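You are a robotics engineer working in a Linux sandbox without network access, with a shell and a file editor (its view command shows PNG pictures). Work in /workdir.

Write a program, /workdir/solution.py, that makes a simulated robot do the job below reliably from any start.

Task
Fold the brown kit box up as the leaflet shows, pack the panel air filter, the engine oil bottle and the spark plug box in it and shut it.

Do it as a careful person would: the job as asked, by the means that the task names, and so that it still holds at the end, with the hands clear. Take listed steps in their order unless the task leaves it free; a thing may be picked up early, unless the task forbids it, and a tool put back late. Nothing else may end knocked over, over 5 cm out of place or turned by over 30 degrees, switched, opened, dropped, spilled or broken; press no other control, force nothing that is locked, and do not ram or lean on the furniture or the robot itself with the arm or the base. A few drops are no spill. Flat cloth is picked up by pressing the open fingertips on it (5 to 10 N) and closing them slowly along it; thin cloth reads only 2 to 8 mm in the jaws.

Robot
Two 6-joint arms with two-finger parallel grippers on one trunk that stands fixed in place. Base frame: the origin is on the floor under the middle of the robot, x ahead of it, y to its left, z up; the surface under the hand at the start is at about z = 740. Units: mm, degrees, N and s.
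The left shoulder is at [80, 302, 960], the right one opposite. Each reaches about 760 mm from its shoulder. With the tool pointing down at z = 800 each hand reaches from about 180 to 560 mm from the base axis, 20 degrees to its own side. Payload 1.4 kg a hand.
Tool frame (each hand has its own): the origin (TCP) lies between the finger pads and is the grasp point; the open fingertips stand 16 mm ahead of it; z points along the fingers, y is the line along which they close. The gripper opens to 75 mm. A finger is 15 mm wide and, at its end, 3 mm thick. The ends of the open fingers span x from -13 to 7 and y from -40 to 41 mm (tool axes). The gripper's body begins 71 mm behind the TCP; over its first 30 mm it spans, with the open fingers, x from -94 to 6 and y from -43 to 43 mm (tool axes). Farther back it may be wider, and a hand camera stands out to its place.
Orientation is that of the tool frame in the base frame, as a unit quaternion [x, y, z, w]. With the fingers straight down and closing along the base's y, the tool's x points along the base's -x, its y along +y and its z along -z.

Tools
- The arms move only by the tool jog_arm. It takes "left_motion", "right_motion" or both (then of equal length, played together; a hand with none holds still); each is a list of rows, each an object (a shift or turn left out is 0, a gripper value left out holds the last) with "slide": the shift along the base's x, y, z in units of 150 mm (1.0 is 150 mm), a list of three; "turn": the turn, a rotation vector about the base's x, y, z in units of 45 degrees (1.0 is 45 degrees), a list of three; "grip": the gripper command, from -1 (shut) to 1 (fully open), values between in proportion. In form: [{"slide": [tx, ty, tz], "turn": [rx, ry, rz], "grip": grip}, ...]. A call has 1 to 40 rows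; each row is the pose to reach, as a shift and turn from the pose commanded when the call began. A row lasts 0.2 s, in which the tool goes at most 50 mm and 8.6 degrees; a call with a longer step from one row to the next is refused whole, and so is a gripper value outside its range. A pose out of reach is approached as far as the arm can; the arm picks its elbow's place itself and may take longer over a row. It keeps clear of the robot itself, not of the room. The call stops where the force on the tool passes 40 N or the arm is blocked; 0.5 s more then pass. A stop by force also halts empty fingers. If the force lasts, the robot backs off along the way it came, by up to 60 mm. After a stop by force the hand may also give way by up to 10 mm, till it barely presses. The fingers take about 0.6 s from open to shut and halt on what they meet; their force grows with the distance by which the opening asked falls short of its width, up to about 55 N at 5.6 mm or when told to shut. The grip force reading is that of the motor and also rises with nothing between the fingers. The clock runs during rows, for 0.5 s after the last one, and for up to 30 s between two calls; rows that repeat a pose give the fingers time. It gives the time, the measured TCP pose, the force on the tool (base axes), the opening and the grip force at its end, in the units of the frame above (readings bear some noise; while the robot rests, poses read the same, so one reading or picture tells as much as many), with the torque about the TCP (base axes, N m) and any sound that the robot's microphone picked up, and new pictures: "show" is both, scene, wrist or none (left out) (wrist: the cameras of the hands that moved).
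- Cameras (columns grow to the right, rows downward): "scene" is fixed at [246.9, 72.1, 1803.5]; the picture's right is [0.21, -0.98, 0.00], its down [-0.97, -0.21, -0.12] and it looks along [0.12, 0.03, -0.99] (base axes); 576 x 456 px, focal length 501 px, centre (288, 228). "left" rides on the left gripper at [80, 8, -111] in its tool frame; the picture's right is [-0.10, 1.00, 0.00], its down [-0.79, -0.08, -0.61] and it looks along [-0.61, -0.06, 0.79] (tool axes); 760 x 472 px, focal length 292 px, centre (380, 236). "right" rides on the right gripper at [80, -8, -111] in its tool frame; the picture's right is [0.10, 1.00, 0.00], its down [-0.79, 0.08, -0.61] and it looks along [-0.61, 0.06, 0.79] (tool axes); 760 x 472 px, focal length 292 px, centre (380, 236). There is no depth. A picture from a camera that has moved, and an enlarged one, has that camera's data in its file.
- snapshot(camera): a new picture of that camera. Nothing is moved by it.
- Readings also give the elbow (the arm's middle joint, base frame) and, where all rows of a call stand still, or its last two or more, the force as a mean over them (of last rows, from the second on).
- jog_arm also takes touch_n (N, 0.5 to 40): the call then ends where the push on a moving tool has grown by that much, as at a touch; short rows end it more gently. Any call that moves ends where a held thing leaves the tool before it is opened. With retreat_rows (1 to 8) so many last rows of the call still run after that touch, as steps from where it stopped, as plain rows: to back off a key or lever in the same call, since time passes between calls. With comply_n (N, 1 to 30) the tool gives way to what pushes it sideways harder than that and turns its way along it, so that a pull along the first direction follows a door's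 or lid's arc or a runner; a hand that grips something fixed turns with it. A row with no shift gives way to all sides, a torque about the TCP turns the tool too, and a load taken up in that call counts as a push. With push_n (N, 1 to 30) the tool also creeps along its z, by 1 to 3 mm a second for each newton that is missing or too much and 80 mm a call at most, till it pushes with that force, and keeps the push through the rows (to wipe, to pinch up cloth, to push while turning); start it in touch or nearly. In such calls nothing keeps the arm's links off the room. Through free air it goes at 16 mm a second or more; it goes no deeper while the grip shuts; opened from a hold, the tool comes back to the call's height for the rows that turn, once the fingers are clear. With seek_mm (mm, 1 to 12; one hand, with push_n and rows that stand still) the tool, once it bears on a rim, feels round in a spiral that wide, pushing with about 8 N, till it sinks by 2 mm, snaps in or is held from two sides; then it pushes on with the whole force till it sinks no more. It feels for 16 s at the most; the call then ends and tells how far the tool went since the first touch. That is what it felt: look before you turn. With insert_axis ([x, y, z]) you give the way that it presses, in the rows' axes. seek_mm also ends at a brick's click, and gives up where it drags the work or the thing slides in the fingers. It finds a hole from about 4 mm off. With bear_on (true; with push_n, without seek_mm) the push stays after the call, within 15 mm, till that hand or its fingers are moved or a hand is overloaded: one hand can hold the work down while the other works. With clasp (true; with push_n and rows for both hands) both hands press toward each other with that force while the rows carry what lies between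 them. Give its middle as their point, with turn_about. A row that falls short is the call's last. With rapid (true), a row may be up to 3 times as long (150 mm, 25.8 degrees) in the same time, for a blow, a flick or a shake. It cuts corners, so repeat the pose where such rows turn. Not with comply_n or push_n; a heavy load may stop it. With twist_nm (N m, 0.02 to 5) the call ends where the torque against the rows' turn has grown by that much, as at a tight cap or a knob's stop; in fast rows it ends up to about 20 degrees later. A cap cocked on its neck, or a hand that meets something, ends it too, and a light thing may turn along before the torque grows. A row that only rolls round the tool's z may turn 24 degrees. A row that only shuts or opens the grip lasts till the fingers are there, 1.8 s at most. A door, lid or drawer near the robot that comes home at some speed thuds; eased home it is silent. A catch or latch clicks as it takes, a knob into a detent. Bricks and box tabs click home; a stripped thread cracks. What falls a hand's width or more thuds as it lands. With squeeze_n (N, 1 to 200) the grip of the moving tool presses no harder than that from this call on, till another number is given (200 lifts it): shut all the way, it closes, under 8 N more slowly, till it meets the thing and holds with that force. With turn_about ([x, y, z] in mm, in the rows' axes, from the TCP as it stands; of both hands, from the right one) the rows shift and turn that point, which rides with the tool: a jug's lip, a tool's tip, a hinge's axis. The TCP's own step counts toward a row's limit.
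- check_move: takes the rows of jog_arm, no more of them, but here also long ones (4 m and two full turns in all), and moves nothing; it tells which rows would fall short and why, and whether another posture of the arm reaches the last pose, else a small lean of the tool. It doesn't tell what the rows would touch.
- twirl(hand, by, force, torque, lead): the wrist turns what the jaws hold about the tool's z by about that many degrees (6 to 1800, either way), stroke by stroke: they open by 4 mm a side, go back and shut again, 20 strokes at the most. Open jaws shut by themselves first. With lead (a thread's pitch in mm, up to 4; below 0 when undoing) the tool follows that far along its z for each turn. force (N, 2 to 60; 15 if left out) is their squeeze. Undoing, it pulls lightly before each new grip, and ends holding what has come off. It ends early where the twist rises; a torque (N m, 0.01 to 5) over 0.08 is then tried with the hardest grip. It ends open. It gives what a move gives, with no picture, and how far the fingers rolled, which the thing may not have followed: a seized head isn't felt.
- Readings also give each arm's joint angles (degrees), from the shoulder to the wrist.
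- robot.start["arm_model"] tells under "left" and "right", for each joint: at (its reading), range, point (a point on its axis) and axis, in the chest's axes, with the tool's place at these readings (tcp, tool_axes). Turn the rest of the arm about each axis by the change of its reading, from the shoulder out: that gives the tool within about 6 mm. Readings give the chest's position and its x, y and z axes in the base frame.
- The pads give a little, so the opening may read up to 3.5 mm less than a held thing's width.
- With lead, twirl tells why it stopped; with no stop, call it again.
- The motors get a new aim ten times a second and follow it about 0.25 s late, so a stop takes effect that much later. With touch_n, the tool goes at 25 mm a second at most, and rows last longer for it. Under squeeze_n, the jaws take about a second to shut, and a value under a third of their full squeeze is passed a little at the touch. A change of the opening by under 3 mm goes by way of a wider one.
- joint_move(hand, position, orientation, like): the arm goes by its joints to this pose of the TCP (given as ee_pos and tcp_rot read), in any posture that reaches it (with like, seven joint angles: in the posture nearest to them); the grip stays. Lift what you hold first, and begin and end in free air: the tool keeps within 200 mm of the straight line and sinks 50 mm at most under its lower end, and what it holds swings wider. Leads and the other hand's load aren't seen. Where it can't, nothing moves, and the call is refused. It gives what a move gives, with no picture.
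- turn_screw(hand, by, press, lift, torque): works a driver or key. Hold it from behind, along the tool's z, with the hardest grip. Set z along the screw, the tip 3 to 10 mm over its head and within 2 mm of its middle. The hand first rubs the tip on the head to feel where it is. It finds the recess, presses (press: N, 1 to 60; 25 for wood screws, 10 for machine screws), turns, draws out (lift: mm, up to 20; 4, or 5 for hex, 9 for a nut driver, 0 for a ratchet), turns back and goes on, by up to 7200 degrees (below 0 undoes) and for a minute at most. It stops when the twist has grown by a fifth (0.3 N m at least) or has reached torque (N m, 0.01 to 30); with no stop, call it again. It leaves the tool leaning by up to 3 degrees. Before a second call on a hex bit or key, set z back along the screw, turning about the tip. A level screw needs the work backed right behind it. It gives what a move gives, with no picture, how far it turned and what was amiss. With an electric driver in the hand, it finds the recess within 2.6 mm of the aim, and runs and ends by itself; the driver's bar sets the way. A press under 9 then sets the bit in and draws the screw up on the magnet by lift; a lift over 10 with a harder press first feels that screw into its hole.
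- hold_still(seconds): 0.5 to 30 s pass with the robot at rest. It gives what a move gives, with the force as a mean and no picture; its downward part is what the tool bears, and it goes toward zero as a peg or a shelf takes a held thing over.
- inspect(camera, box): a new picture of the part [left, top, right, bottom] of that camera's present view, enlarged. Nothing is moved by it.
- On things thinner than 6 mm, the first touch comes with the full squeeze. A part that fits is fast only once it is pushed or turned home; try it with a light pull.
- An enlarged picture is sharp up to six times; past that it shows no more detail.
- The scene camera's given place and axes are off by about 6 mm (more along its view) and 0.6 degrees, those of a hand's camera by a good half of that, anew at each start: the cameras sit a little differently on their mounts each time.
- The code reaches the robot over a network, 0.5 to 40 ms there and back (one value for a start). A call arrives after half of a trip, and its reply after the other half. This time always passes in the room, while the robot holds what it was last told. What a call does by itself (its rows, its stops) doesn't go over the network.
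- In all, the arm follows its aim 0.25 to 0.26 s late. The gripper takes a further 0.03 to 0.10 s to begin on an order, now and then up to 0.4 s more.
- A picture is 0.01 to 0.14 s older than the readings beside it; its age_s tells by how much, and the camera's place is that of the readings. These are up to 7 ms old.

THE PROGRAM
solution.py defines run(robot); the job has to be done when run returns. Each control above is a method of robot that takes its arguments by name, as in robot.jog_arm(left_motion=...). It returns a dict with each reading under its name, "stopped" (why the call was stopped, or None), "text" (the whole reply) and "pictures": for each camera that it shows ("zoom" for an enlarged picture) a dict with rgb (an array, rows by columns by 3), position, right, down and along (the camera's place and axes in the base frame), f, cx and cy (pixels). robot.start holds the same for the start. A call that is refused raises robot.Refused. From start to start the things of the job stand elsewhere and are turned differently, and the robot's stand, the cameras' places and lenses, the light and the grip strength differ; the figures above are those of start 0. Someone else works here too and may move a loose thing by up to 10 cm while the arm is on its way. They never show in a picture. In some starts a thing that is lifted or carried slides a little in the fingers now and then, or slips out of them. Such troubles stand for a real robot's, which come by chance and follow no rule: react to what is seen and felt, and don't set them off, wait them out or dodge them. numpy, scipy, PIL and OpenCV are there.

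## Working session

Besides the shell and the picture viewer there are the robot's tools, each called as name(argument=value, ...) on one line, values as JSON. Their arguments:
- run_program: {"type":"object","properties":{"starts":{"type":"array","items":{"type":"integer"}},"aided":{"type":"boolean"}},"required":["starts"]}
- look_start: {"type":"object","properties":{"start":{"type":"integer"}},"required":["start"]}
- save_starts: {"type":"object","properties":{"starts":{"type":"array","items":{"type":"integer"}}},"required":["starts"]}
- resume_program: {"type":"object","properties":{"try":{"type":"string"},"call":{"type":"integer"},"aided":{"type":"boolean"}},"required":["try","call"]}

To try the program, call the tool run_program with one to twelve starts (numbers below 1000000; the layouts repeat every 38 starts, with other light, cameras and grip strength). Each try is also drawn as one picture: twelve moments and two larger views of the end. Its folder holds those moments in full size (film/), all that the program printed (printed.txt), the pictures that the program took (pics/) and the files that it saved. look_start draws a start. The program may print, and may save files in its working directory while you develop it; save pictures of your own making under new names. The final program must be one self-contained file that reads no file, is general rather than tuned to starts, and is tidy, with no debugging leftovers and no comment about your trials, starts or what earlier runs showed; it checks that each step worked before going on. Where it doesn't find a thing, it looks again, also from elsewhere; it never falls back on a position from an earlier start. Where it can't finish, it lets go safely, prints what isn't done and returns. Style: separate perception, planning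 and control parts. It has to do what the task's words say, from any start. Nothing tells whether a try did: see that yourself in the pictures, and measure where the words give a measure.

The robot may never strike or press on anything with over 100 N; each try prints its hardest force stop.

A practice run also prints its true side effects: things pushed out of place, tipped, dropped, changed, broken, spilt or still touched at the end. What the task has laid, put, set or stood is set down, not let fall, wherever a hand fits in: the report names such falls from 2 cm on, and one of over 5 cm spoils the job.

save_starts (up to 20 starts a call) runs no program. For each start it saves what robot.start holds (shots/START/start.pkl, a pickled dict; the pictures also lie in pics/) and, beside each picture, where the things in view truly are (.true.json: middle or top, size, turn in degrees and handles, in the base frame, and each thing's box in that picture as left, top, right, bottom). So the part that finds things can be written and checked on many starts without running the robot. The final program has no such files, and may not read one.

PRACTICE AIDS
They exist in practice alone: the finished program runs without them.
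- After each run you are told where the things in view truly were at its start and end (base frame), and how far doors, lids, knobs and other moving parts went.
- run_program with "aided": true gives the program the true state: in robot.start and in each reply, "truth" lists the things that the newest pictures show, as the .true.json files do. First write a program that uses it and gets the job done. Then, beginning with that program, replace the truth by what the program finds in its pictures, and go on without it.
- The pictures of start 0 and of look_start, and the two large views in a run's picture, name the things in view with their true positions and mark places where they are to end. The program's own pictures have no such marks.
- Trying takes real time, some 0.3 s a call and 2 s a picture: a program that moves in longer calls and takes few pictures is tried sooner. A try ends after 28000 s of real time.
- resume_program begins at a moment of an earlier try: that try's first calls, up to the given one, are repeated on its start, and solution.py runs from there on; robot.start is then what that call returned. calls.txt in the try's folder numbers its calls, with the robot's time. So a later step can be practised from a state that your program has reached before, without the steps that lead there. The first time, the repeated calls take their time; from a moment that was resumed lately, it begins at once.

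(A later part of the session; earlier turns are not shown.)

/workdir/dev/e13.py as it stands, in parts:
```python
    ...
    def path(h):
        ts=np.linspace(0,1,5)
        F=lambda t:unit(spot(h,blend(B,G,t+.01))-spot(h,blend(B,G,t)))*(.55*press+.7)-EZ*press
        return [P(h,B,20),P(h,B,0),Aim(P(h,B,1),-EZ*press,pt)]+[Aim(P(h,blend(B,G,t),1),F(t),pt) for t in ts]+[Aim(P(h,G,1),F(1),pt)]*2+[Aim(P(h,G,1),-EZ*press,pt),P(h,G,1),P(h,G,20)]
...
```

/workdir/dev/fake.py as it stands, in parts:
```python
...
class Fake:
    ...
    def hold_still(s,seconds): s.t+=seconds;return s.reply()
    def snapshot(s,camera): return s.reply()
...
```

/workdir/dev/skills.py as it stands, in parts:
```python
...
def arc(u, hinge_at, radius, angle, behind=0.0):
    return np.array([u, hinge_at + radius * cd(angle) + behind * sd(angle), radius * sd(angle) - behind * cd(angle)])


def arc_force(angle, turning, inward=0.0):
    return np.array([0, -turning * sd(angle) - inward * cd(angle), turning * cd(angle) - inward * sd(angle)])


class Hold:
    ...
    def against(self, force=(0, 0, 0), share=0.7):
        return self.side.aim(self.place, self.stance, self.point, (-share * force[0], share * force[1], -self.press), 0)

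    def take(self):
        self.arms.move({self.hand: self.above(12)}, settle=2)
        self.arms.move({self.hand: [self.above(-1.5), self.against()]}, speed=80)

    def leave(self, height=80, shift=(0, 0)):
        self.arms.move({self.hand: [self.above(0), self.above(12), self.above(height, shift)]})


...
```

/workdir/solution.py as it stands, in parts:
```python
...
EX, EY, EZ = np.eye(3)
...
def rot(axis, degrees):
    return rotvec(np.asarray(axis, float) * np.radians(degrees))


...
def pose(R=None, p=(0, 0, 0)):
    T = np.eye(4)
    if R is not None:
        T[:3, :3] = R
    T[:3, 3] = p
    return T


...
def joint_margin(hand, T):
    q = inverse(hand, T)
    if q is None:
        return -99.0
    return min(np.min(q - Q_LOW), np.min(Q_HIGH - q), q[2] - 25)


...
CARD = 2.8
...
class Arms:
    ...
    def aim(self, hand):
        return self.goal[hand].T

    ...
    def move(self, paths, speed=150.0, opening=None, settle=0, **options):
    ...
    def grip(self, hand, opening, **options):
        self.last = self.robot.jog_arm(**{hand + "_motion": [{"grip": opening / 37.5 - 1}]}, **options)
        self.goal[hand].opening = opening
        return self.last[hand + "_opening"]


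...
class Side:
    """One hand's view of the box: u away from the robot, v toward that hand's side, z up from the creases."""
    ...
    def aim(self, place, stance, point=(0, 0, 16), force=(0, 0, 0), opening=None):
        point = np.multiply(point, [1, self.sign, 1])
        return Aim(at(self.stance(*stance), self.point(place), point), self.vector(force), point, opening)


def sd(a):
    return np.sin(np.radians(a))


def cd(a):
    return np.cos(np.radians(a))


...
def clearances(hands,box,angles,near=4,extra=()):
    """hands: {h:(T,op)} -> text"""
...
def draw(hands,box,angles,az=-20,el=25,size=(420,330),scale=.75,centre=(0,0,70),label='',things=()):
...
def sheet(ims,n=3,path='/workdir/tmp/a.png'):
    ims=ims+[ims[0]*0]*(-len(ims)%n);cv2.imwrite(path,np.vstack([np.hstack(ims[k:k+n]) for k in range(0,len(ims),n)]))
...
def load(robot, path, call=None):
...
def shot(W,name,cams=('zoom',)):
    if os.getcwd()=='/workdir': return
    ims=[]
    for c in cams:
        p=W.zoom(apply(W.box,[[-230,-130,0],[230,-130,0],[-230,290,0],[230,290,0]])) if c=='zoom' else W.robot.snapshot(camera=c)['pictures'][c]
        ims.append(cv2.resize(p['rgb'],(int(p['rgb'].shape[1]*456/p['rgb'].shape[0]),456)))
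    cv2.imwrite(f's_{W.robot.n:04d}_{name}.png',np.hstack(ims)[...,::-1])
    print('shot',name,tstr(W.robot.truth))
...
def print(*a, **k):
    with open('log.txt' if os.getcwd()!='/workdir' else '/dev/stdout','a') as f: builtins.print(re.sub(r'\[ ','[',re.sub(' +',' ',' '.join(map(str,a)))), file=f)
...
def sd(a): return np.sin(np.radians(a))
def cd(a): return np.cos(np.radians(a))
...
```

```bash
cd /workdir; cat dev/kin.py dev/flat.py dev/box.py
```

```text
import numpy as np
import cv2
from scipy.spatial.transform import Rotation

HANDS = ("left", "right")
SIDE = {"left": 1.0, "right": -1.0}
EX, EY, EZ = np.eye(3)


def unit(v):
    v = np.asarray(v, float)
    return v / np.linalg.norm(v)


def rotvec(v):
    return cv2.Rodrigues(np.asarray(v, float))[0]


def rot(axis, degrees):
    return rotvec(np.asarray(axis, float) * np.radians(degrees))


def log_rot(R):
    return Rotation.from_matrix(R).as_rotvec()


def pose(R=None, p=(0, 0, 0)):
    T = np.eye(4)
    if R is not None:
        T[:3, :3] = R
    T[:3, 3] = p
    return T


def inv(T):
    return pose(T[:3, :3].T, -T[:3, :3].T @ T[:3, 3])


def apply(T, points):
    return np.asarray(points, float) @ T[:3, :3].T + T[:3, 3]


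def hinge(point, axis, degrees):
    R = rot(axis, degrees)
    return pose(R, point - R @ np.asarray(point, float))


Q_LOW = np.array([-148, -88, 2, -88, 2, -118.0])
Q_HIGH = np.array([173, 118, 175, 88, 178, 118.0])
Q_REF = np.array([0, 0, 90, 0, 90, 0.0])


def arm_axes(hand):
    s = SIDE[hand]
    points = np.array([[60, 0, 0], [80, 0, 0], [80, 0, 264], [325, 0, 324], [399, 0, 324], [434.3, 0, 324]])
    axes = np.array([-s * EZ, EY, EY, EY, s * EZ, -s * EX])
    return points + [0, 300 * s, 960], axes


def link_poses(hand, q):
    T, out = np.eye(4), []
    for point, axis, angle in zip(*arm_axes(hand), q - Q_REF):
        T = T @ hinge(point, axis, angle)
        out.append(T)
    return out


def forward(hand, q):
    return link_poses(hand, q)[-1] @ pose(np.c_[-EZ, EY, EX], [565.3, 300 * SIDE[hand], 1240])


def inverse(hand, T):
    s = SIDE[hand]
    w = apply(T, [-44, 0, -166.3]) - [60, 300 * s, 960]
    heading = np.degrees(np.arctan2(w[1], w[0]))
    R = rot(EZ, -heading) @ T[:3, :3]
    swing = np.degrees(np.arcsin(np.clip(R[1, 2], -1, 1)))
    pitch = np.arctan2(-R[2, 2], R[0, 2])
    rest = rot(EZ, -swing) @ rot(EY, -np.degrees(pitch)) @ R
    roll = np.degrees(np.arctan2(rest[2, 1], rest[1, 1]))
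    r, h = np.hypot(w[0], w[1]) - 20 - 74 * np.cos(pitch), w[2] + 74 * np.sin(pitch)
    upper, fore, d = 264.0, np.hypot(245, 60), np.hypot(r, h)
    if not abs(upper - fore) < d < upper + fore:
        return None
    lean = np.degrees(np.arctan2(r, h) - np.arccos((upper**2 + d * d - fore**2) / (2 * upper * d)))
    elbow = np.degrees(np.arccos((d * d - upper**2 - fore**2) / (2 * upper * fore)) + np.arctan2(60, 245))
    return np.array([-s * heading, lean, elbow, np.degrees(pitch) - lean - elbow + 90, 90 + s * swing, -s * roll])


def joint_margin(hand, T):
    q = inverse(hand, T)
    if q is None:
        return -99.0
    return min(np.min(q - Q_LOW), np.min(Q_HIGH - q), q[2] - 25)


def tool_rot(z, x):
    z = unit(z)
    x = unit(np.asarray(x, float) - z * np.dot(x, z))
    return np.c_[x, np.cross(z, x), z]


def read_pose(r, hand):
    return pose(Rotation.from_quat(r[hand + "_tcp_rot"]).as_matrix(), r[hand + "_ee_pos"])


def read_joints(r, hand):
    return np.delete(r[hand + "_joint angles"], 2)


def jacobian(hand, q, point):
    """Rows: the motion (mm/rad) of a base-frame point on the tool, then the tool's turn, per joint."""
    links, (points, axes) = link_poses(hand, q), arm_axes(hand)
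    axes = np.array([L[:3, :3] @ a for L, a in zip(links, axes)])
    points = np.array([apply(L, p) for L, p in zip(links, points)])
    return np.c_[np.cross(axes, point - points), axes].T
from scipy.ndimage import map_coordinates
from scipy.optimize import least_squares
CARD = 2.8
HALF = [(0,-106.5),(5.5,-108),(9.7,-112.3),(11.2,-117.4),(90.5,-117.4),(91.5,-115.3),(120,-113.4),(145.3,-99.4),(145.3,-66.4),(141.4,-62.7),(100,-62.7),(100,-60.7),(152.6,-60.7),(152.6,-56.6),(214.9,-53.4),(214.9,-43),(218,-40.5),(218,-22),(214.9,-19)]
HALF += [(x,-y) for x,y in HALF[:3:-1]]+[(83,117.6),(83,120.3),(91,121.8),(98.5,125.4),(107,132.4),(115.6,142.3),(123.2,154),(131.3,168.5),(131.3,208.4),(82.9,225.7),(82.9,232.3),(77.8,232.5),(77.8,262),(75.8,270),(70.3,278),(63.7,282.2),(56,283.8)]
OUTLINE = np.array(HALF+[(-x,y) for x,y in HALF[:0:-1]],float)
def edge_samples(poly, step=5.0):
    P,N=[],[]
    for a,b in zip(poly,np.roll(poly,-1,0)):
        L=np.linalg.norm(b-a)
        if L<7: continue
        n=max(1,int((L-4)/step))
        for t in (2+(np.arange(n)+.5)/n*(L-4))/L:
            P.append(a+t*(b-a));N.append([(b-a)[1]/L,-(b-a)[0]/L])
    return np.array(P),np.array(N)
def cam_pose(p):
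    u,_,vt=np.linalg.svd(np.c_[p['right'],p['down'],p['along']])
    return pose(u@vt,p['position'])
def project(p,Pc):
    return Pc[...,:2]/np.maximum(Pc[...,2:],1)*p['f']+[p['cx']-.5,p['cy']-.5]
def flat_matches(p,M,reach):
    """M: box->camera."""
    if 'card' not in p:
        im=cv2.GaussianBlur(p['rgb'].astype('f4'),(0,0),.7)
        p['red']=im[...,0];p['card']=((im[...,0]>1.08*im[...,1])&(im[...,0]<1.6*im[...,1])&(im[...,1]>1.08*im[...,2])&(im[...,0]>80)).astype('f4')
        p['teal']=((im[...,1]>1.15*im[...,0])&(im[...,2]>1.1*im[...,0])&(im[...,1]>45)).astype('f4')
    P,N=edge_samples(OUTLINE);P=np.c_[P,np.full(len(P),CARD/2)];N=np.c_[N,np.zeros(len(N))]
    Pc=apply(M,P);uv=project(p,Pc);t=project(p,apply(M,P+np.cross(EZ,N)))-uv;t/=np.linalg.norm(t,axis=1)[:,None]+1e-9
    n=np.c_[-t[:,1],t[:,0]];n*=np.sign(((project(p,apply(M,P+N))-uv)*n).sum(1))[:,None]
    s=np.arange(-reach-5,reach+5.1,.5);G=uv[:,None]+s[None,:,None]*n[:,None]
    get=lambda k: map_coordinates(p[k],[G[...,1],G[...,0]],order=1)
    red,card,teal=get('red'),get('card'),get('teal')
    g=-np.gradient(red,axis=1);ok=(np.roll(card,6,1)>.7)&(np.roll(teal,-9,1)>.7);ok[:,:10]=ok[:,-10:]=False
    sc=g*ok/(1+(s/reach)**2);k=sc.argmax(1).clip(1,len(s)-2);i=np.arange(len(P))
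    good=(sc[i,k]>2)&(Pc[:,2]>30)
    d=s[k]+.5*np.clip((g[i,k-1]-g[i,k+1])/(2*(g[i,k-1]-2*g[i,k]+g[i,k+1])-1e-6),-1,1)
    eye=inv(M)[:3,3]-P;facing=((eye*N).sum(1)/eye[:,2]).clip(0,3)
    w=1/(1+facing*CARD*p['f']/Pc[:,2].clip(30))
    return P[good],(uv+d[:,None]*n)[good],(n*w[:,None])[good]
def twist(x): return pose(rotvec(x[3:6]),x[:3])
def fit_flat(p,M,reaches=(40,25,12,6,3)):
    for reach in reaches:
        P,uv,n=flat_matches(p,M,reach)
        if len(P)<20: return None
        f=lambda x:((project(p,apply(twist(x)@M,P))-uv)*n).sum(1)
        o=least_squares(lambda x:np.r_[f(x),x[:3]*reach*.01],np.zeros(6),loss='cauchy',f_scale=reach/8,x_scale=[1,1,1,.004,.004,.004])
        M=twist(o.x)@M
    return M,(P,uv,n),np.median(abs(o.fun[:-3]))


def mirrored(half):
    return np.array(half + [(-x, y) for x, y in half[::-1]], float)


def build_panels():
    """name -> (parent, point on the crease, crease axis, outline in the flat blank)."""
    panels = {
        "floor": (None, (0, 0), EX, mirrored([(93.2, -59), (93.2, 59)])),
        "F": ("floor", (0, -59), -EX, mirrored([(4, -107), (9.7, -112), (11.2, -117.4), (90, -117.4), (90, -59)])),
        "B": ("floor", (0, 59), EX, mirrored([(90, 59), (90, 117)])),
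        "lid": ("B", (0, 117), EX, mirrored([(82, 117), (82, 231.5)])),
        "tuck": ("lid", (0, 231.5), EX, mirrored([(77.8, 231.5), (77.8, 262), (75.8, 270), (70.3, 278), (63.7, 282.2), (56, 283.8)])),
    }
    ear = [(90, 62.7), (141.4, 62.7), (145.3, 66.4), (145.3, 99.4), (120, 113.4), (90, 115.3)]
    wing = [(82, 120.3), (91, 121.8), (98.5, 125.4), (107, 132.4), (115.6, 142.3), (123.2, 154), (131.3, 168.5), (131.3, 208.4), (82, 226)]
    for side, s in (("L", -1), ("R", 1)):
        for name, parent, x, outline in (
                ("Fe", "F", 90, [(x, -y) for x, y in ear[::-1]]), ("Be", "B", 90, ear), ("w", "lid", 82, wing),
                ("o", "floor", 93.2, [(93.2, -60.7), (151.2, -60.7), (151.2, 60.7), (93.2, 60.7)]),
                ("t", side + "o", 151.2, [(151.2, -56.6), (158, -56.6), (158, 56.6), (151.2, 56.6)]),
                ("i", side + "t", 158, [(158, -56.6), (214.9, -53.4), (214.9, 53.4), (158, 56.6)])):
            panels[side + name] = (parent, (s * x, 0), -s * EY, (np.array(outline, float) * [s, 1])[::s])
    return panels


PANELS = build_panels()


def panel_poses(box, angles):
    poses = {None: box}
    for name, (parent, point, axis, _) in PANELS.items():
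        poses[name] = poses[parent] @ hinge([*point, 0], axis, angles.get(name, 0))
    return poses


def lifted(points, z=0.0):
    return np.c_[points, np.full(len(points), z)]
```

```bash
cd /workdir; cat dev/geom.py dev/fake.py dev/e17.py dev/e11.py; ls runs | tail -8; cat tmp/g1.py
```

```text
from scipy.spatial import ConvexHull
def _cyl(a,b,r,n=10):
    a,b=np.array(a,float),np.array(b,float);z=unit(b-a);x=unit(np.cross(z,[.3,.5,.8]));y=np.cross(z,x)
    c=[r*(np.cos(t)*x+np.sin(t)*y) for t in np.arange(n)*2*np.pi/n];return np.r_[a+c,b+c]
def _bx(x,y,z): return np.array([(a,b,c) for a in x for b in y for c in z],float)
SECT=[(16,-6,2),(0,-25,7),(-20,-46,14),(-37,-69,21),(-52,-94,27)]
def hand_parts(h,op):
    P={}
    for s in (1,-1):
        for k,((z0,x0,t0),(z1,x1,t1)) in enumerate(zip(SECT,SECT[1:])):
            P[f"f{'+' if s>0 else '-'}{k}"]=np.r_[_bx((6,x0),(s*op/2,s*(op/2+t0)),(z0,)),_bx((6,x1),(s*op/2,s*(op/2+t1)),(z1,))]
    P['body']=_bx((6,-94),(43,-43),(-55,-101));P['motor']=_cyl((-44,0,-101),(-44,0,-195),30)
    P['cam']=_bx((66,96),(8*SIDE[h]-14,8*SIDE[h]+14),(-104,-134));P['stalk']=_cyl((-20,0,-122),(70,8*SIDE[h],-122),5,4)
    return P
def _cloud(V,step=4):
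    H=ConvexHull(V);out=[]
    for a,b,c in V[H.simplices]:
        n=int(max(np.linalg.norm(b-a),np.linalg.norm(c-a),np.linalg.norm(c-b))/step)+1
        out+=[a+(b-a)*i/n+(c-a)*j/n for i in range(n+1) for j in range(n+1-i)]
    out=np.r_[V,out];_,i=np.unique(np.round(out/step*1.3),axis=0,return_index=True);return np.r_[V,out[i]]
_CL={}
def hand_cloud(h,op):
    if h not in _CL: _CL[h]={k:_cloud(v,2 if k in('f+0','f-0') else 4) for k,v in hand_parts(h,0).items()}
    return {k:v+[0,(op/2 if k[1]=='+' else -op/2) if k[0]=='f' else 0,0] for k,v in _CL[h].items()}
def arm_parts(h,T):
    q=inverse(h,T)
    if q is None: return {}
    L=[l@pose(None,[0,300*SIDE[h],960]) for l in link_poses(h,q)]
    return {'j5':apply(L[3],_cyl((399,0,350),(399,0,410),30)),'j4':apply(L[3],_cyl((325,-36,324),(325,36,324),30)),'l4':apply(L[3],_cyl((335,0,340),(390,0,390),22,6)),
            'fore':apply(L[2],_cyl((130,0,324),(325,0,324),27)),'upper':apply(L[1],_cyl((80,0,0),(80,0,264),30))}
def plate_dist(P,poly):
    a=poly;b=np.roll(poly,-1,0);d=P[:,None,:2]-a;e=b-a
    t=((d*e).sum(2)/(e*e).sum(1)).clip(0,1);r=np.linalg.norm(d-t[...,None]*e,axis=2).min(1)
    cr=((a[:,1]>P[:,None,1])!=(b[:,1]>P[:,None,1]))&(d[...,0]<e[:,0]*d[...,1]/(e[:,1]+1e-9))
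    r[cr.sum(1)%2==1]=0;z=abs(P[:,2])-1.5
    return np.where(r==0,z,np.hypot(r,z.clip(0)))
def clearances(hands,box,angles,near=4,extra=()):
    """hands: {h:(T,op)} -> text"""
    out=[];PP=panel_poses(box,angles);ALL={}
    for h,(T,op) in hands.items():
        C={k:apply(T,v) for k,v in hand_cloud(h,op).items()}
        C.update({k:_cloud(v,14) for k,v in arm_parts(h,T).items() if k!='upper'})
        names=np.concatenate([[k]*len(v) for k,v in C.items()]);P=np.concatenate(list(C.values()));ALL[h]=(names,P)
        m=joint_margin(h,T)
        if m<9: out.append(f'{h[0]}:JOINT {m:.0f} {inverse(h,T)}')
        D={'table':P[:,2]-740+1e3*(P[:,0]<(extra or [0])[0]),'PLATE':np.hypot((P[:,0]-150).clip(0),(abs(P[:,2]-830)-20).clip(0))-18}
        for n,(_,_,_,poly) in PANELS.items():
            Q=apply(inv(PP[n]),P);k=(abs(Q[:,2])<near+2)&((Q[:,:2]>poly.min(0)-near)&(Q[:,:2]<poly.max(0)+near)).all(1)
            D[n]=np.full(len(P),99.)
            if k.any(): D[n][k]=plate_dist(Q[k],poly)
        for n,d in D.items():
            bad={}
            for i in np.nonzero(d<near)[0]: bad[names[i]]=min(bad.get(names[i],99),d[i])
            if bad: out.append(f"{h[0]}:{n}("+' '.join(f'{k}={v:.0f}' for k,v in bad.items())+')')
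    if len(ALL)==2:
        from scipy.spatial import cKDTree
        (n1,P1),(n2,P2)=ALL.values();d,j=cKDTree(P2).query(P1,distance_upper_bound=40);i=d.argmin()
        if d[i]<25: out.append(f'ARMS {n1[i]}-{n2[j[i]]}={d[i]:.0f}')
    return ' '.join(out)
def draw(hands,box,angles,az=-20,el=25,size=(420,330),scale=.75,centre=(0,0,70),label='',things=()):
    R=box[:3,:3]@rot(EZ,az)@rot(EX,-el)@np.c_[EX,-EZ,EY];c=apply(box,centre)
    W_,H_=size;im=np.full((H_,W_,3),255,'u1');zb=np.full((H_,W_),1e9)
    def face(V,col,edge=False):
        Q=(V-c)@R;uv=Q[:,:2]*scale+[W_/2,H_/2];n=np.cross(Q-Q.mean(0),np.roll(Q,-1,0)-Q.mean(0)).sum(0);n/=np.linalg.norm(n)+1e-9
        if abs(n[2])<.01: return
        m=np.zeros((H_,W_),'u1');cv2.fillPoly(m,[np.round(uv*8).astype('i4')],1,shift=3)
        if edge: cv2.polylines(m,[np.round(uv*8).astype('i4')],True,2,shift=3)
        y,x=np.nonzero(m);z=((Q[0]@n-n[0]*(x-W_/2)/scale-n[1]*(y-H_/2)/scale)/n[2]).clip(Q[:,2].min(),Q[:,2].max());k=z<zb[y,x];y,x=y[k],x[k];zb[y,x]=z[k]
        im[y,x]=np.array(col)*(.5+.5*abs(n@unit([.4,.6,.7])))*np.where(m[y,x]==2,.4,1)[:,None]
    PP=panel_poses(box,angles)
    for n,(_,_,_,poly) in PANELS.items():
        a,b=apply(PP[n],lifted(poly,1.4)),apply(PP[n],lifted(poly,-1.4));face(a,(150,210,250),1);face(b,(80,140,200),1)
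        for i in range(len(a)): face(np.array([a[i-1],a[i],b[i],b[i-1]]),(40,60,90))
    def solid(V,col):
        for t in ConvexHull(V).simplices: face(V[t],col)
    for h,(T,op) in hands.items():
        for k,V in hand_parts(h,op).items(): solid(apply(T,V),(230,150,120) if h=='left' else (120,200,120))
        for k,V in arm_parts(h,T).items(): solid(V,(200,200,200))
    for V in things: solid(V,(60,60,220))
    return cv2.putText(im,label,(4,14),0,.45,(0,0,200))
def sheet(ims,n=3,path='/workdir/tmp/a.png'):
    ims=ims+[ims[0]*0]*(-len(ims)%n);cv2.imwrite(path,np.vstack([np.hstack(ims[k:k+n]) for k in range(0,len(ims),n)]))
import sys;sys.path.insert(0,'/workdir')
import solution as S,numpy as np
from solution import *
import builtins
class Fake:
    class Refused(Exception): pass
    start={}
    def attach(s,W): s.W=W;s.C=dict(W.arms.command);s.op={h:W.arms.goal[h].opening for h in HANDS};s.t=0;s.seen=set();s.start=s.reply()
    def reply(s):
        r={'stopped':None,'clock':s.t,'truth':[dict(name='brown kit box',centre=s.W.box[:3,3],yaw=yaw_of(s.W.box),tilt=0)]+getattr(S,'FAKE_ITEMS',[])}
        for h in HANDS: r.update({h+'_ee_pos':s.C[h][:3,3],h+'_tcp_rot':Rotation.from_matrix(s.C[h][:3,:3]).as_quat(),h+'_wrist_force':[0,0,0],h+'_ft_torque':[0,0,0],h+'_opening':s.op[h]+.5,h+'_grip_force':0})
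        return r
    def check(s,h,T):
        c=apply(T,HAND_CORNERS);pl=np.hypot((c[:,0]-150).clip(0),(abs(c[:,2]-830)-45).clip(0)).min();m=joint_margin(h,T);n=s.W.robot.n
        if (m<6 or pl<22) and (n,h) not in s.seen: s.seen.add((n,h));builtins.print('!',n+1,h,'margin',round(m),'plate',round(pl),inverse(h,T))
    def jog_arm(s,**k):
        for h in HANDS:
            C=P=s.C[h]
            for row in k.get(h+'_motion',[]):
                T=pose(rotvec(np.array(row.get('turn',[0,0,0]))*np.pi/4)@C[:3,:3],C[:3,3]+150*np.array(row.get('slide',[0,0,0])));g=pose_gap(P,T);P=T
                assert np.linalg.norm(g[:3])<50 and np.linalg.norm(g[3:])<8.6,('step',g);s.check(h,T)
                if 'grip' in row: s.op[h]=(row['grip']+1)*37.5
            s.C[h]=P
        s.t+=.5+.2*len(k.get('left_motion') or k['right_motion']);return s.reply()
    def joint_move(s,hand,position,orientation,like): s.C[hand]=pose(Rotation.from_quat(orientation).as_matrix(),position);s.check(hand,s.C[hand]);s.t+=2;return s.reply()
    def hold_still(s,seconds): s.t+=seconds;return s.reply()
    def snapshot(s,camera): return s.reply()
if '-v' not in sys.argv: S.print=lambda *a:0
f=Fake();S.main(f);builtins.print('dry ok',round(f.t),'s')
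def main(robot):
    W=load(robot,'033_start26',call=42);A=W.arms;robot=W.robot
    for x,y,pitch,roll in ((300,(380,-300),0,0),(540,(60,-60),25,90),(370,(130,-130),0,0)):
        P=lambda h,z:at(rot(EY,-pitch)@rot(EZ,-roll*SIDE[h])@DOWN,[x,y[h=='right'],740+z])
        for h in HANDS: A.swing(h,P(h,50))
        A.move({h:P(h,8) for h in HANDS},opening={h:0 for h in HANDS},settle=2)
        L={h:[] for h in HANDS};z0=3*(x>300)
        for z in np.arange(2,-6,-1)+z0:
            A.move({h:P(h,z) for h in HANDS})
            for h in HANDS: L[h].append((apply(A.model[h].tool(A.q(h)),(0,0,16))[2]-740-z0,A.force(h)[2]))
        for h in HANDS: print(x,h[0],np.array(L[h])[:,0],np.array(L[h])[:,1].round())
        A.move({h:P(h,50) for h in HANDS})
def main(robot):
    if robot: W=reload(robot,'/workdir/runs/021_start5/ck_placed.pkl',119);A=W.arms;robot=W.robot;B=W.box
    else: B=pose(rot(EZ,-86),[452,6,741.4])
    Rb=B[:3,:3];pl=(6,0,16)
    Rl=rot(EZ,-80)@rot(EY,-45)@DOWN;H=lambda z:at(Rl,apply(B,[10,30,z]),pl)
    h='right';pt=(0,0,16);R=rot(EZ,45)@rot(EY,-45)@DOWN
    P=lambda a,r=50:at(R,apply(B,[50,-59-r*cd(a)-4*sd(a),r*sd(a)-4*cd(a)]),pt)
    F=lambda a,f:Rb@[0,f*sd(a),f*cd(a)]
    HA=lambda a,f:Aim(H(3),-F(a,f)*[1,1,0]+[0,0,-24],pl)
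    if not robot:
        for a in (30,90,130,170): print(clearances({h:(P(a),0),'left':(H(2),45)},B,{'F':a}))
        return
    A.swing('left',H(90));A.move({'left':[H(30),H(3),HA(0,0)]},speed=100,opening={'left':45});rep(W,'left','hold',pl)
    A.swing(h,pose(None,[30,-100,60])@P(40,90));A.move({h:[P(40,85),P(25,72),P(28,50)]},opening={h:0});robot.snapshot(camera='right')
    low=30
    for top,wait in [(142,0),(142,[10]),(142,[20]),(142,[30]),(142,[30,30])]:
        aa=np.linspace(low,top,int((top-low)/10))
        A.move({h:[Aim(P(a),F(a,5),pt) for a in aa],'left':[HA(a,5) for a in aa]},speed=80,settle=4);rep(W,h,f'top {top}',pt)
        for w in wait or []: A.last=robot.hold_still(seconds=w);rep(W,h,'held',pt)
        if top==150: shot(W,'a',('left',h))
        low=60;aa=np.linspace(top,low,2+int((top-low)/12))
        A.move({h:[P(a) for a in aa],'left':[HA(a,0) for a in aa]},speed=100);print('back',tstr(robot.truth))
    robot.hold_still(seconds=15);print('later',tstr(robot.truth))
036_start26
037_start26
038_start26
039_start26
040_start26
041_start26
042_start26
043_start26
import sys;sys.path.insert(0,'/workdir')
from solution import *
ims=[]
for x in (395,455):
    B=pose(rot(EZ,0),[x,0,741.4]);b,f=Side(B,'left'),Side(B,'right')
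    def chk(tag,ab,af,ang,pic=0):
        H={s.hand:(a.T,a.opening or 0) for s,a in((b,ab),(f,af)) if a}
        print(x,tag,clearances(H,B,ang))
        if pic and x<400: ims.append(draw(H,B,ang,az=-75,el=20,label=tag))
    arc=lambda u,v0,r,a,d=0:(u,v0+r*cd(a)+d*sd(a),r*sd(a)-d*cd(a))
    hb=b.aim((30,20,1.4),(15,20),(6,0,16))
    for a in (0,45): chk(f'pry{a}',hb,f.aim(arc(30,59,58.4,a,1.4),(0,10-a/3),(0,20,16),opening=40),{'F':a},a)
    hf=f.aim((-20,25,1.4),(20,57),(6,2,16))
    for a,r,st in ((19,205,(35,70)),(35,170,(35,75)),(55,90,(35,60)),(90,55,(35,35)),(138,52,(35,25))):
        chk(f'B{a}',b.aim(arc(-20,59,r,a,4),st,(6,0,16)),hf,{'F':22,'B':a},a in(19,55,138))
    hb=b.aim((-30,15,1.4),(28,0),(6,0,16))
    for a,r,st in ((22,48,(35,55)),(90,50,(35,35)),(138,50,(25,30))):
        chk(f'F{a}',hb,f.aim(arc(-30,59,r,a,4),st,(6,0,16)),{'F':a,'B':83},a!=90)
sheet(ims)
```

View /workdir/start0/pics/000_scene.png

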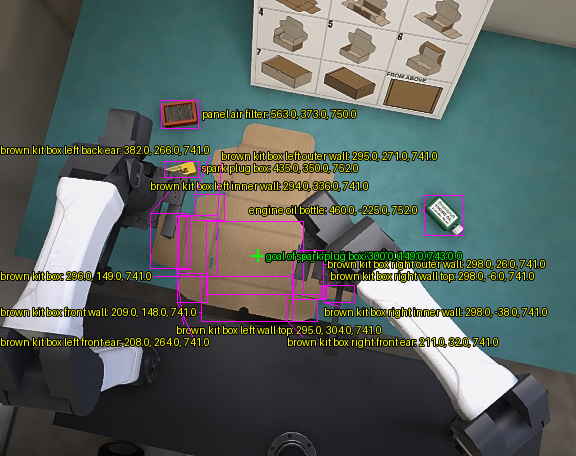

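```bash
cd /workdir; ls runs/043_start26 runs/043_start26/film; cat runs/043_start26/log.txt | cut -c1-220; cat runs/042_start26/log.txt | cut -c1-220; cat dev/e15.py dev/e14.py
```

```text
runs/043_start26:
calls.txt
ck_auto.pkl
film
film.png
log.txt
pics
printed.txt
s_0097_a.png
solution.py

runs/043_start26/film:
00_89s.png
01_94s.png
02_94s.png
03_99s.png
04_106s.png
05_114s.png
06_114s.png
07_114s.png
08_121s.png
09_133s.png
10_133s.png
11_135s.png
89 in l e[15 9 -4] F[0 -8 -19] o0.0 r e[6 8 7] F[5 -21 -11] o0.0 box [438, 83, 742] 178 t0 F=11 lid=25 tuck=3 LBe=1 RBe=1 Lo=1
90 10 l e[15 9 -3] F[-1 -9 -19] o0.0 r e[6 3 11] F[4 -17 -5] o0.0 box [438, 83, 742] 178 t0 F=11 lid=28 tuck=1 LBe=1 RBe=1 Lo=1
91 30 l e[16 9 -3] F[-2 -7 -20] o0.0 r e[5 -6 22] F[4 -12 -6] o0.0 box [438, 83, 742] 178 t0 F=11 lid=42 tuck=-5 LBe=1 RBe=1 Lo=1
92 50 l e[16 9 -3] F[-2 -8 -18] o0.0 r e[3 -11 28] F[8 -16 -13] o0.0 box [438, 83, 742] 178 t0 F=11 lid=55 tuck=-13 LBe=1 RBe=1 Lo=1
93 90 l e[16 9 -3] F[0 -11 -19] o0.0 r e[-1 -18 21] F[3 -5 -6] o0.0 box [438, 83, 742] 178 t0 F=11 lid=82 tuck=-46 LBe=1 RBe=1 Lo=1
94 138 l e[16 9 -3] F[-1 -9 -19] o0.0 r e[-3 -2 -2] F[3 -4 -3] o0.0 box [438, 83, 742] 179 t0 F=11 lid=107 tuck=-32 LBe=1 RBe=1 Lo=1
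96 back l e[15 8 -3] F[-1 -6 -19] o0.0 r e[-1 1 -1] F[1 0 -3] o0.0 box [438, 82, 742] 179 t0 F=11 lid=65 tuck=-28 LBe=1 RBe=1 Lo=1
shot a box [438, 82, 742] 179 t0 F=11 lid=65 tuck=-28 LBe=1 RBe=1
last call 97
real 46
71 sync box [415, 0, 741] -179 t0 F=13
82 pried l e[0 1 -3] F[1 -6 -16] o0.0 r e[0 4 0] F[-1 -9 -1] o40.3 box [415, 0, 741] -179 t0 F=13 B=9 lid=21 tuck=7
83 set l e[-1 2 -3] F[0 -1 -16] o0.0 r e[0 1 -2] F[-4 0 2] o39.7 box [415, 0, 741] -179 t0 F=13 lid=5 tuck=1
85 pried l e[0 1 -3] F[1 -4 -17] o0.0 r e[0 -2 1] F[0 -5 -3] o39.9 box [415, 0, 741] -179 t0 F=13 lid=54 tuck=6
86 set l e[-1 2 -4] F[1 0 -15] o0.0 r e[-1 1 -1] F[1 1 -1] o39.7 box [415, 0, 741] -179 t0 F=13 lid=18 tuck=1
run:797 main:837 raise_wall:638 move:368 RuntimeError('stopped in row 12 (right hand): the force on the tool passed its limit at 47 N (the readings are from after the stop); the commanded pose is now the measured one')
last call 88
real 60
def main(robot):
    W=load(robot,'030_start26',call=34);A=W.arms;robot=W.robot
    rng=np.random.default_rng(0);D=[]
    for tilt,x in ((15,330),(40,520)):
        C={h:at(rot(EZ,-30*SIDE[h])@rot(EY,-tilt)@DOWN,[x,140*SIDE[h],840]) for h in HANDS}
        for h in HANDS: A.swing(h,C[h])
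        for k in range(16):
            q0={h:A.q(h) for h in HANDS}
            sp=(40,150)[k%2]
            A.move({h:C[h]@small_pose(rng.uniform(-1,1,6)*[25,25,25,6,6,6]) for h in HANDS},speed=sp)
            for h in HANDS:
                qc=inverse(h,A.command[h]);D.append((h,sp,tilt,qc-q0[h],A.q(h)-qc,A.force(h),read_pose(A.last,h)[:3,3]-A.command[h][:3,3]))
    pickle.dump(D,open('D.pkl','wb'))
def main(robot):
    W=load(robot,'030_start26',call=34);A=W.arms;robot=W.robot
    robot.snapshot(camera='scene')
    pt=(5,0,16)
    def drag(turn,goal,tilt,press,lat,speed=60,log=1):
        B=W.box;print('== drag',turn,goal,tilt,press,lat)
        R={h:rot(EZ,-30*SIDE[h])@rot(EY,-tilt)@DOWN for h in HANDS}
        c0=apply(B,[0,20,1]);c1=np.r_[goal,c0[2]]
        spot=lambda h,t:c0+t*(c1-c0)+rot(EZ,(t-.5)*turn)@[0,110*SIDE[h],0]
        P=lambda h,t,z=0:at(R[h],spot(h,t)+z*EZ,pt)
        F=lambda h,t:unit(spot(h,t+.01)-spot(h,t))*lat-EZ*press
        A.move({h:P(h,0,30) for h in HANDS},opening={h:0 for h in HANDS})
        A.move({h:[P(h,0,-1),Aim(P(h,0),-EZ*press,pt)] for h in HANDS},speed=60)
        def show(t):
            print(t,*[f"{h[0]} err{apply(A.where(h),pt)-apply(A.aim(h),pt)} F{A.force(h)}" for h in HANDS],tstr(robot.truth))
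        show(0)
        for t0 in (0,.5):
            A.move({h:[Aim(P(h,t0+t),F(h,t0+t),pt) for t in (0,.125,.25,.375,.5)] for h in HANDS},speed=speed);show(t0+.5)
        A.move({h:[Aim(P(h,1),-EZ*press,pt),P(h,1),P(h,1,30)] for h in HANDS},speed=80)
        W.box=true_box(robot.truth);print('centre',apply(W.box,[0,20,0]),tstr(robot.truth))
    for h in HANDS: A.swing(h,at(rot(EZ,-30*SIDE[h])@rot(EY,-20)@DOWN,apply(W.box,[-130*SIDE[h],0,80])))
    drag(-35,(380,0),14,6,4)
    drag(-35,(390,0),25,6,4)
    shot(W,'a')
```

```bash
cd /workdir; python3 - <<'E'
s=open('dev/skills.py').read()
s+='''

def take_lid(W, hand, u=-20, depth=95):
    A, side = W.arms, Side(W.box, hand)

    def low(v):
        return side.aim((u, v, 14), (0, 60), (0, 37.5, 16), opening=75)

    def behind(angle, radius, opening, flatter=10):
        return side.aim(arc(u, 117, radius, angle, CARD / 2), (0, min(60, 90 + flatter - angle)), (0, opening / 2, 16), opening=opening)

    A.move({hand: [side.aim((u, 345, 40), (0, 10), (0, 20, 16)), low(335), low(265)]})
    W.note("under")
    A.move({hand: [behind(22, 148, 75), behind(40, 140, 60), behind(55, 120, 45), behind(70, depth + 8, 30)]}, speed=100)
    W.note("deep")
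    A.move({hand: behind(75, depth, 10, 0)}, speed=60)
    W.note("deeper")
    A.move({hand: behind(75, depth, 0, 0)}, settle=3)
    W.note("grip")


def swing_back_wall(W, hand, hold, u=-20, depth=95):
    A, side = W.arms, Side(W.box, hand)

    def held(wall, lid, push=0):
        return side.aim(arc(u, 59, 58, wall), (0, 90 - lid), (0, 0, 16 + depth), arc_force(wall, push), 0)

    for walls in ((10, 20, 30), (45, 60), (75, 90), (105, 120), (130, 138), (145,), (152,)):
        A.move({hand: [held(a, np.interp(a, (0, 90, 138), (75, 95, 120)), min(4.7, a / 4)) for a in walls], hold.hand: [hold.against(arc_force(a, 4.7)) for a in walls]}, speed=80)
        W.note(walls[-1])
    A.last = W.robot.hold_still(seconds=8)
    walls = np.arange(130, 75, -12)
    A.move({hand: [held(a, a - 20) for a in walls], hold.hand: [hold.against() for a in walls]}, speed=100)
    W.note("back")
    A.grip(hand, 75)
    W.note("open")
'''
open('dev/skills.py','w').write(s)
E
cat > dev/e16.py <<'E'
def main(robot):
    W=load(robot,'042_start26',call=86);A=W.arms;robot=W.robot
    hold=Hold(W,'left',-20,15,(20,55),(6,2,16));robot.snapshot(camera='scene')
    take_lid(W,'right')
    swing_back_wall(W,'right',hold)
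    shot(W,'a')
E
./mk dev/e16.py
cat > tmp/g1.py <<'E'
import sys;sys.path.insert(0,'/workdir')
from solution import *
for x in (395,455):
    B=pose(rot(EZ,0),[x,0,741.4]);b,f=Side(B,'left'),Side(B,'right')
    def chk(tag,ab,af,ang):
        H={s.hand:(a.T,a.opening or 0) for s,a in((b,ab),(f,af)) if a}
        print(x,tag,clearances(H,B,ang))
    hf=f.aim((-20,15,1.4),(20,55),(6,2,16))
    chk('low',b.aim((-20,265,14),(0,60),(0,37.5,16),opening=75),hf,{'lid':18})
    for w,l in((0,75),(90,95),(138,120),(152,120)): chk(w,b.aim(arc(-20,59,58,w),(0,90-l),(0,0,111)),hf,{'F':13,'B':w,'lid':l-w})
E
python3 tmp/g1.py
```

```text
  File "/workdir/solution.py", line 872, in main
    swing_back_wall(W,'right',hold)
    ~~~~~~~~~~~~~~~^^^^^^^^^^^^^^^^
  File "/workdir/solution.py", line 676, in swing_back_wall
    A.move({hand: [held(a, np.interp(a, (0, 90, 138), (75, 95, 120)), min(4.7, a / 4)) for a in walls], hold.hand: [hold.against(arc_force(a, 4.7)) for a in walls]}, speed=80)
    ~~~~~~^^^^^^^^^^^^^^^^^^^^^^^^^^^^^^^^^^^^^^^^^^^^^^^^^^^^^^^^^^^^^^^^^^^^^^^^^^^^^^^^^^^^^^^^^^^^^^^^^^^^^^^^^^^^^^^^^^^^^^^^^^^^^^^^^^^^^^^^^^^^^^^^^^^^^^^^^^^^^^^^^^^^^
  File "/workdir/solution.py", line 360, in move
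    T = self.order(h, aim)
  File "/workdir/solution.py", line 331, in order
    lead = np.clip(lead + 2 * (q - before), -DEAD_BAND, DEAD_BAND)
                               ~~^~~~~~~~
TypeError: unsupported operand type(s) for -: 'NoneType' and 'float'
395 low r:table(f-0=3) r:floor(f+0=2 f-0=-0)
395 0 l:lid(f+0=-2 f+1=-1 f-0=-2 f-1=-1) l:tuck(f+0=4 f+1=-2 f+2=-2 f+3=-2 f-0=4 f-1=-2 f-2=-2 f-3=-2 body=-0) r:table(f-0=3) r:floor(f+0=2 f-0=-0) r:F(body=-1)
395 90 l:lid(f+0=-2 f+1=-2 f-0=-2 f-1=-2) l:tuck(f+0=4 f+1=-2 f+2=-2 f+3=-2 f-0=4 f-1=-2 f-2=-2 f-3=-2 body=-0) r:table(f-0=3) r:floor(f+0=2 f-0=-0) r:F(body=-1)
395 138 l:JOINT -99 None l:lid(f+0=-2 f+1=-2 f-0=-2 f-1=-2) l:tuck(f+0=4 f+1=-2 f+2=-2 f+3=-2 f-0=4 f-1=-2 f-2=-2 f-3=-2 body=-0) r:table(f-0=3) r:floor(f+0=2 f-0=-0) r:F(body=-1) ARMS body-j5=5
395 152 l:JOINT -99 None l:lid(f+0=-2 f+1=-2 f-0=-2 f-1=-2) l:tuck(f+0=4 f+1=-2 f+2=-2 f+3=-1 f-0=4 f-1=-2 f-2=-2 f-3=-1 body=-0) r:table(f-0=3) r:floor(f+0=2 f-0=-0) r:F(body=-1) ARMS body-j5=2
455 low r:table(f-0=3) r:floor(f+0=2 f-0=-0)
455 0 l:lid(f+0=-2 f+1=-1 f-0=-2 f-1=-1) l:tuck(f+0=4 f+1=-2 f+2=-2 f+3=-2 f-0=4 f-1=-2 f-2=-2 f-3=-2 body=-0) r:table(f-0=3) r:floor(f+0=2 f-0=-0) r:F(body=-1)
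455 90 l:JOINT -9 [32.3 65.3 20.1 97.2 94.2 32.4] l:lid(f+0=-2 f+1=-2 f-0=-2 f-1=-2) l:tuck(f+0=4 f+1=-2 f+2=-2 f+3=-2 f-0=4 f-1=-2 f-2=-2 f-3=-2 body=-0) r:table(f-0=3) r:floor(f+0=2 f-0=-0) r:F(body=-1)
455 138 l:JOINT -99 None l:lid(f+0=-2 f+1=-2 f-0=-2 f-1=-2) l:tuck(f+0=4 f+1=-2 f+2=-2 f+3=-2 f-0=4 f-1=-2 f-2=-2 f-3=-2 body=-0) r:table(f-0=3) r:floor(f+0=2 f-0=-0) r:F(body=-1) ARMS body-j5=8
455 152 l:JOINT -99 None l:lid(f+0=-2 f+1=-2 f-0=-2 f-1=-2) l:tuck(f+0=4 f+1=-2 f+2=-2 f+3=-1 f-0=4 f-1=-2 f-2=-2 f-3=-1 body=-0) r:table(f-0=3) r:floor(f+0=2 f-0=-0) r:F(body=-1) ARMS body-j5=2
```

```bash
cd /workdir; cat > tmp/g1.py <<'E'
import sys;sys.path.insert(0,'/workdir')
from solution import *
import re
for x in (395,455):
    B=pose(rot(EZ,0),[x,0,741.4]);b,f=Side(B,'left'),Side(B,'right')
    def chk(tag,ab,af,ang):
        H={s.hand:(a.T,a.opening or 0) for s,a in((b,ab),(f,af)) if a}
        print(x,tag,round(joint_margin('left',ab.T)),re.sub(r'\w:\w+\( *\)','',re.sub(r'f[+-]\d=-?\d ?','',clearances(H,B,ang))))
    hf=f.aim((0,15,1.4),(20,50),(6,2,16))
    for p,u,r in((30,-55,88),(40,-62,85)):
      for w,l in((0,75),(90,85),(138,112),(145,118)): chk((p,w),b.aim(arc(u,59,58,w)+r*np.array([0,cd(l),sd(l)]),(p,90-l)),hf,{'F':13,'B':w,'lid':l-w})
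E
python3 tmp/g1.py
```

```text
395 (30, 0) 31 l:tuck(body=-0) r:F(body=4)
395 (30, 90) 56 l:tuck(body=-0) r:F(body=4)
395 (30, 138) 21 l:tuck(body=-0) r:F(body=4) ARMS j5-fore=4
395 (30, 145) 10 l:tuck(body=-0) r:F(body=4) ARMS l4-fore=2
395 (40, 0) 21 r:F(body=4)
395 (40, 90) 46 r:F(body=4)
395 (40, 138) 33 r:F(body=4) ARMS j5-fore=13
395 (40, 145) 23 r:F(body=4) ARMS j5-fore=2
455 (30, 0) 44 l:tuck(body=-0) r:F(body=4)
455 (30, 90) 58 l:tuck(body=-0) r:F(body=4)
455 (30, 138) 20 l:tuck(body=-0) r:F(body=4) ARMS j5-fore=2
455 (30, 145) 6 l:JOINT 6 [55.3 63.7 38.3 81.8 130. 49. ] l:tuck(body=-0) r:F(body=4) ARMS j5-fore=1
455 (40, 0) 32 r:F(body=4)
455 (40, 90) 55 r:F(body=4)
455 (40, 138) 36 r:F(body=4) ARMS j5-fore=7
455 (40, 145) 26 r:F(body=4) ARMS j5-fore=1
```

```bash
cd /workdir; cat > tmp/g1.py <<'E'
import sys;sys.path.insert(0,'/workdir')
from solution import *
import re
ims=[]
for x,y in ((395,0),(455,0),(395,50),(455,50)):
    B=pose(rot(EZ,0),[x,y,741.4]);b,f=Side(B,'left'),Side(B,'right')
    def chk(tag,ab,af,ang):
        H={s.hand:(a.T,a.opening or 0) for s,a in((b,ab),(f,af)) if a}
        print(x,y,tag,round(joint_margin('left',ab.T)),re.sub(r'\w:\w+\( *\)','',re.sub(r'f[+-]\d=-?\d ?','',clearances(H,B,ang))))
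        if x==395 and y==0: ims.append(draw(H,B,ang,az=-90,el=10,label=str(tag),scale=.5,centre=(0,-60,180)))
    for hp in (0,20,35):
      hf=f.aim((0,15,1.4),(hp,52),(6,2,16))
      p,u,r=(40,-62,85)
      for w,l in((140,112),): chk((hp,w),b.aim(arc(u,59,58,w)+r*np.array([0,cd(l),sd(l)]),(p,90-l)),hf,{'F':13,'B':w,'lid':l-w})
sheet(ims)
E
python3 tmp/g1.py
```

```text
395 0 (0, 140) 33 r:F(body=3) r:RFe(body=3)
395 0 (20, 140) 33 r:F(body=1) ARMS j5-fore=14
395 0 (35, 140) 33 r:F(body=-1) ARMS j5-fore=2
455 0 (0, 140) 36 r:F(body=3) r:RFe(body=3)
455 0 (20, 140) 36 r:F(body=1) ARMS j5-fore=8
455 0 (35, 140) 36 r:F(body=-1) ARMS j5-fore=2
395 50 (0, 140) 42 r:F(body=3) r:RFe(body=3)
395 50 (20, 140) 42 r:F(body=1) ARMS j5-fore=21
395 50 (35, 140) 42 r:F(body=-1) ARMS j5-fore=3
455 50 (0, 140) 45 r:F(body=3) r:RFe(body=3)
455 50 (20, 140) 45 r:F(body=1) ARMS j5-fore=15
455 50 (35, 140) 45 r:F(body=-1) ARMS j5-fore=10
```

View /workdir/tmp/a.png

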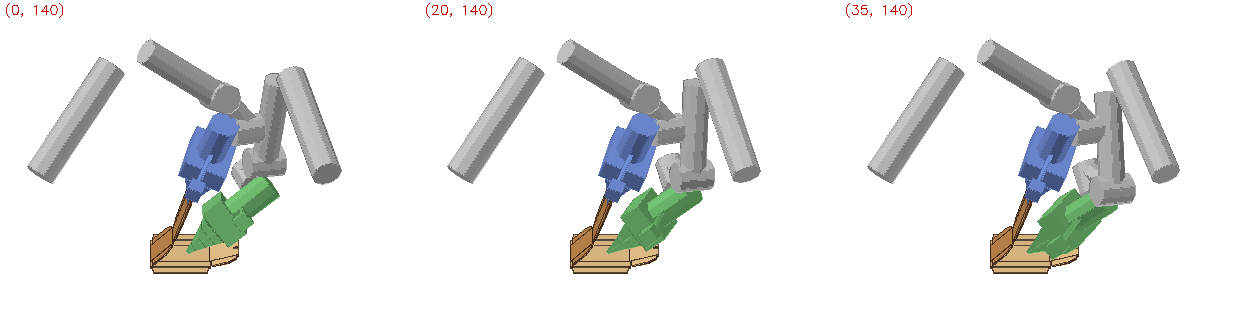

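```bash
cd /workdir; python3 - <<'E'
s=open('dev/skills.py').read()
s=s[:s.index('def take_lid')]
s+='''def take_lid(W, hand, u=-62, depth=85):
    A, side = W.arms, Side(W.box, hand)

    def low(v):
        return side.aim((-20, v, 14), (0, 60), (0, 37.5, 16), opening=75)

    def behind(u, angle, radius, opening, pitch, flatter=10):
        return side.aim(arc(u, 117, radius, angle, CARD / 2), (pitch, min(60, 90 + flatter - angle)), (0, opening / 2, 16), opening=opening)

    A.move({hand: [side.aim((-20, 345, 40), (0, 10), (0, 20, 16)), low(335), low(265)]})
    W.note("under")
    A.move({hand: [behind(-20, 22, 148, 75, 0), behind(-30, 40, 140, 60, 10), behind(-45, 55, 120, 45, 25), behind(u, 70, depth + 8, 30, 40)]}, speed=100)
    W.note("deep")
    A.move({hand: behind(u, 75, depth, 10, 40, 0)}, speed=60)
    W.note("deeper")
    A.move({hand: behind(u, 75, depth, 0, 40, 0)}, settle=3)
    W.note("grip")


def swing_back_wall(W, hand, hold, u=-62, depth=85):
    A, side = W.arms, Side(W.box, hand)

    def held(wall, lid, push=0):
        return side.aim(arc(u, 59, 58, wall), (40, 90 - lid), (depth * sd(40), 0, 16 + depth * cd(40)), arc_force(wall, push), 0)

    for walls in ((10, 20, 30), (45, 60), (75, 90), (105, 120), (130, 138), (145,), (152,)):
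        A.move({hand: [held(a, np.interp(a, (0, 90, 138), (75, 90, 112)), min(4.7, a / 4)) for a in walls], hold.hand: [hold.against(arc_force(a, 4.7)) for a in walls]}, speed=80)
        W.note(walls[-1])
    A.last = W.robot.hold_still(seconds=8)
    walls = np.arange(130, 75, -12)
    A.move({hand: [held(a, a - 26) for a in walls], hold.hand: [hold.against() for a in walls]}, speed=100)
    W.note("back")
    A.grip(hand, 75)
    W.note("open")
'''
open('dev/skills.py','w').write(s)
E
cat > dev/e16.py <<'E'
def main(robot):
    W=load(robot,'042_start26',call=86);A=W.arms;robot=W.robot
    hold=Hold(W,'left',-20,15,(20,55),(6,2,16));robot.snapshot(camera='scene');hold.leave(15)
    hold=Hold(W,'left',0,15,(0,50),(0,2,16));hold.take()
    take_lid(W,'right')
    swing_back_wall(W,'right',hold)
    shot(W,'a')
E
./mk dev/e16.py
```

```text
! 91 right margin 6 plate 158 [-24.2  65.2  70.4  82.4  37.9 -42.3]
dry ok 32 s
```

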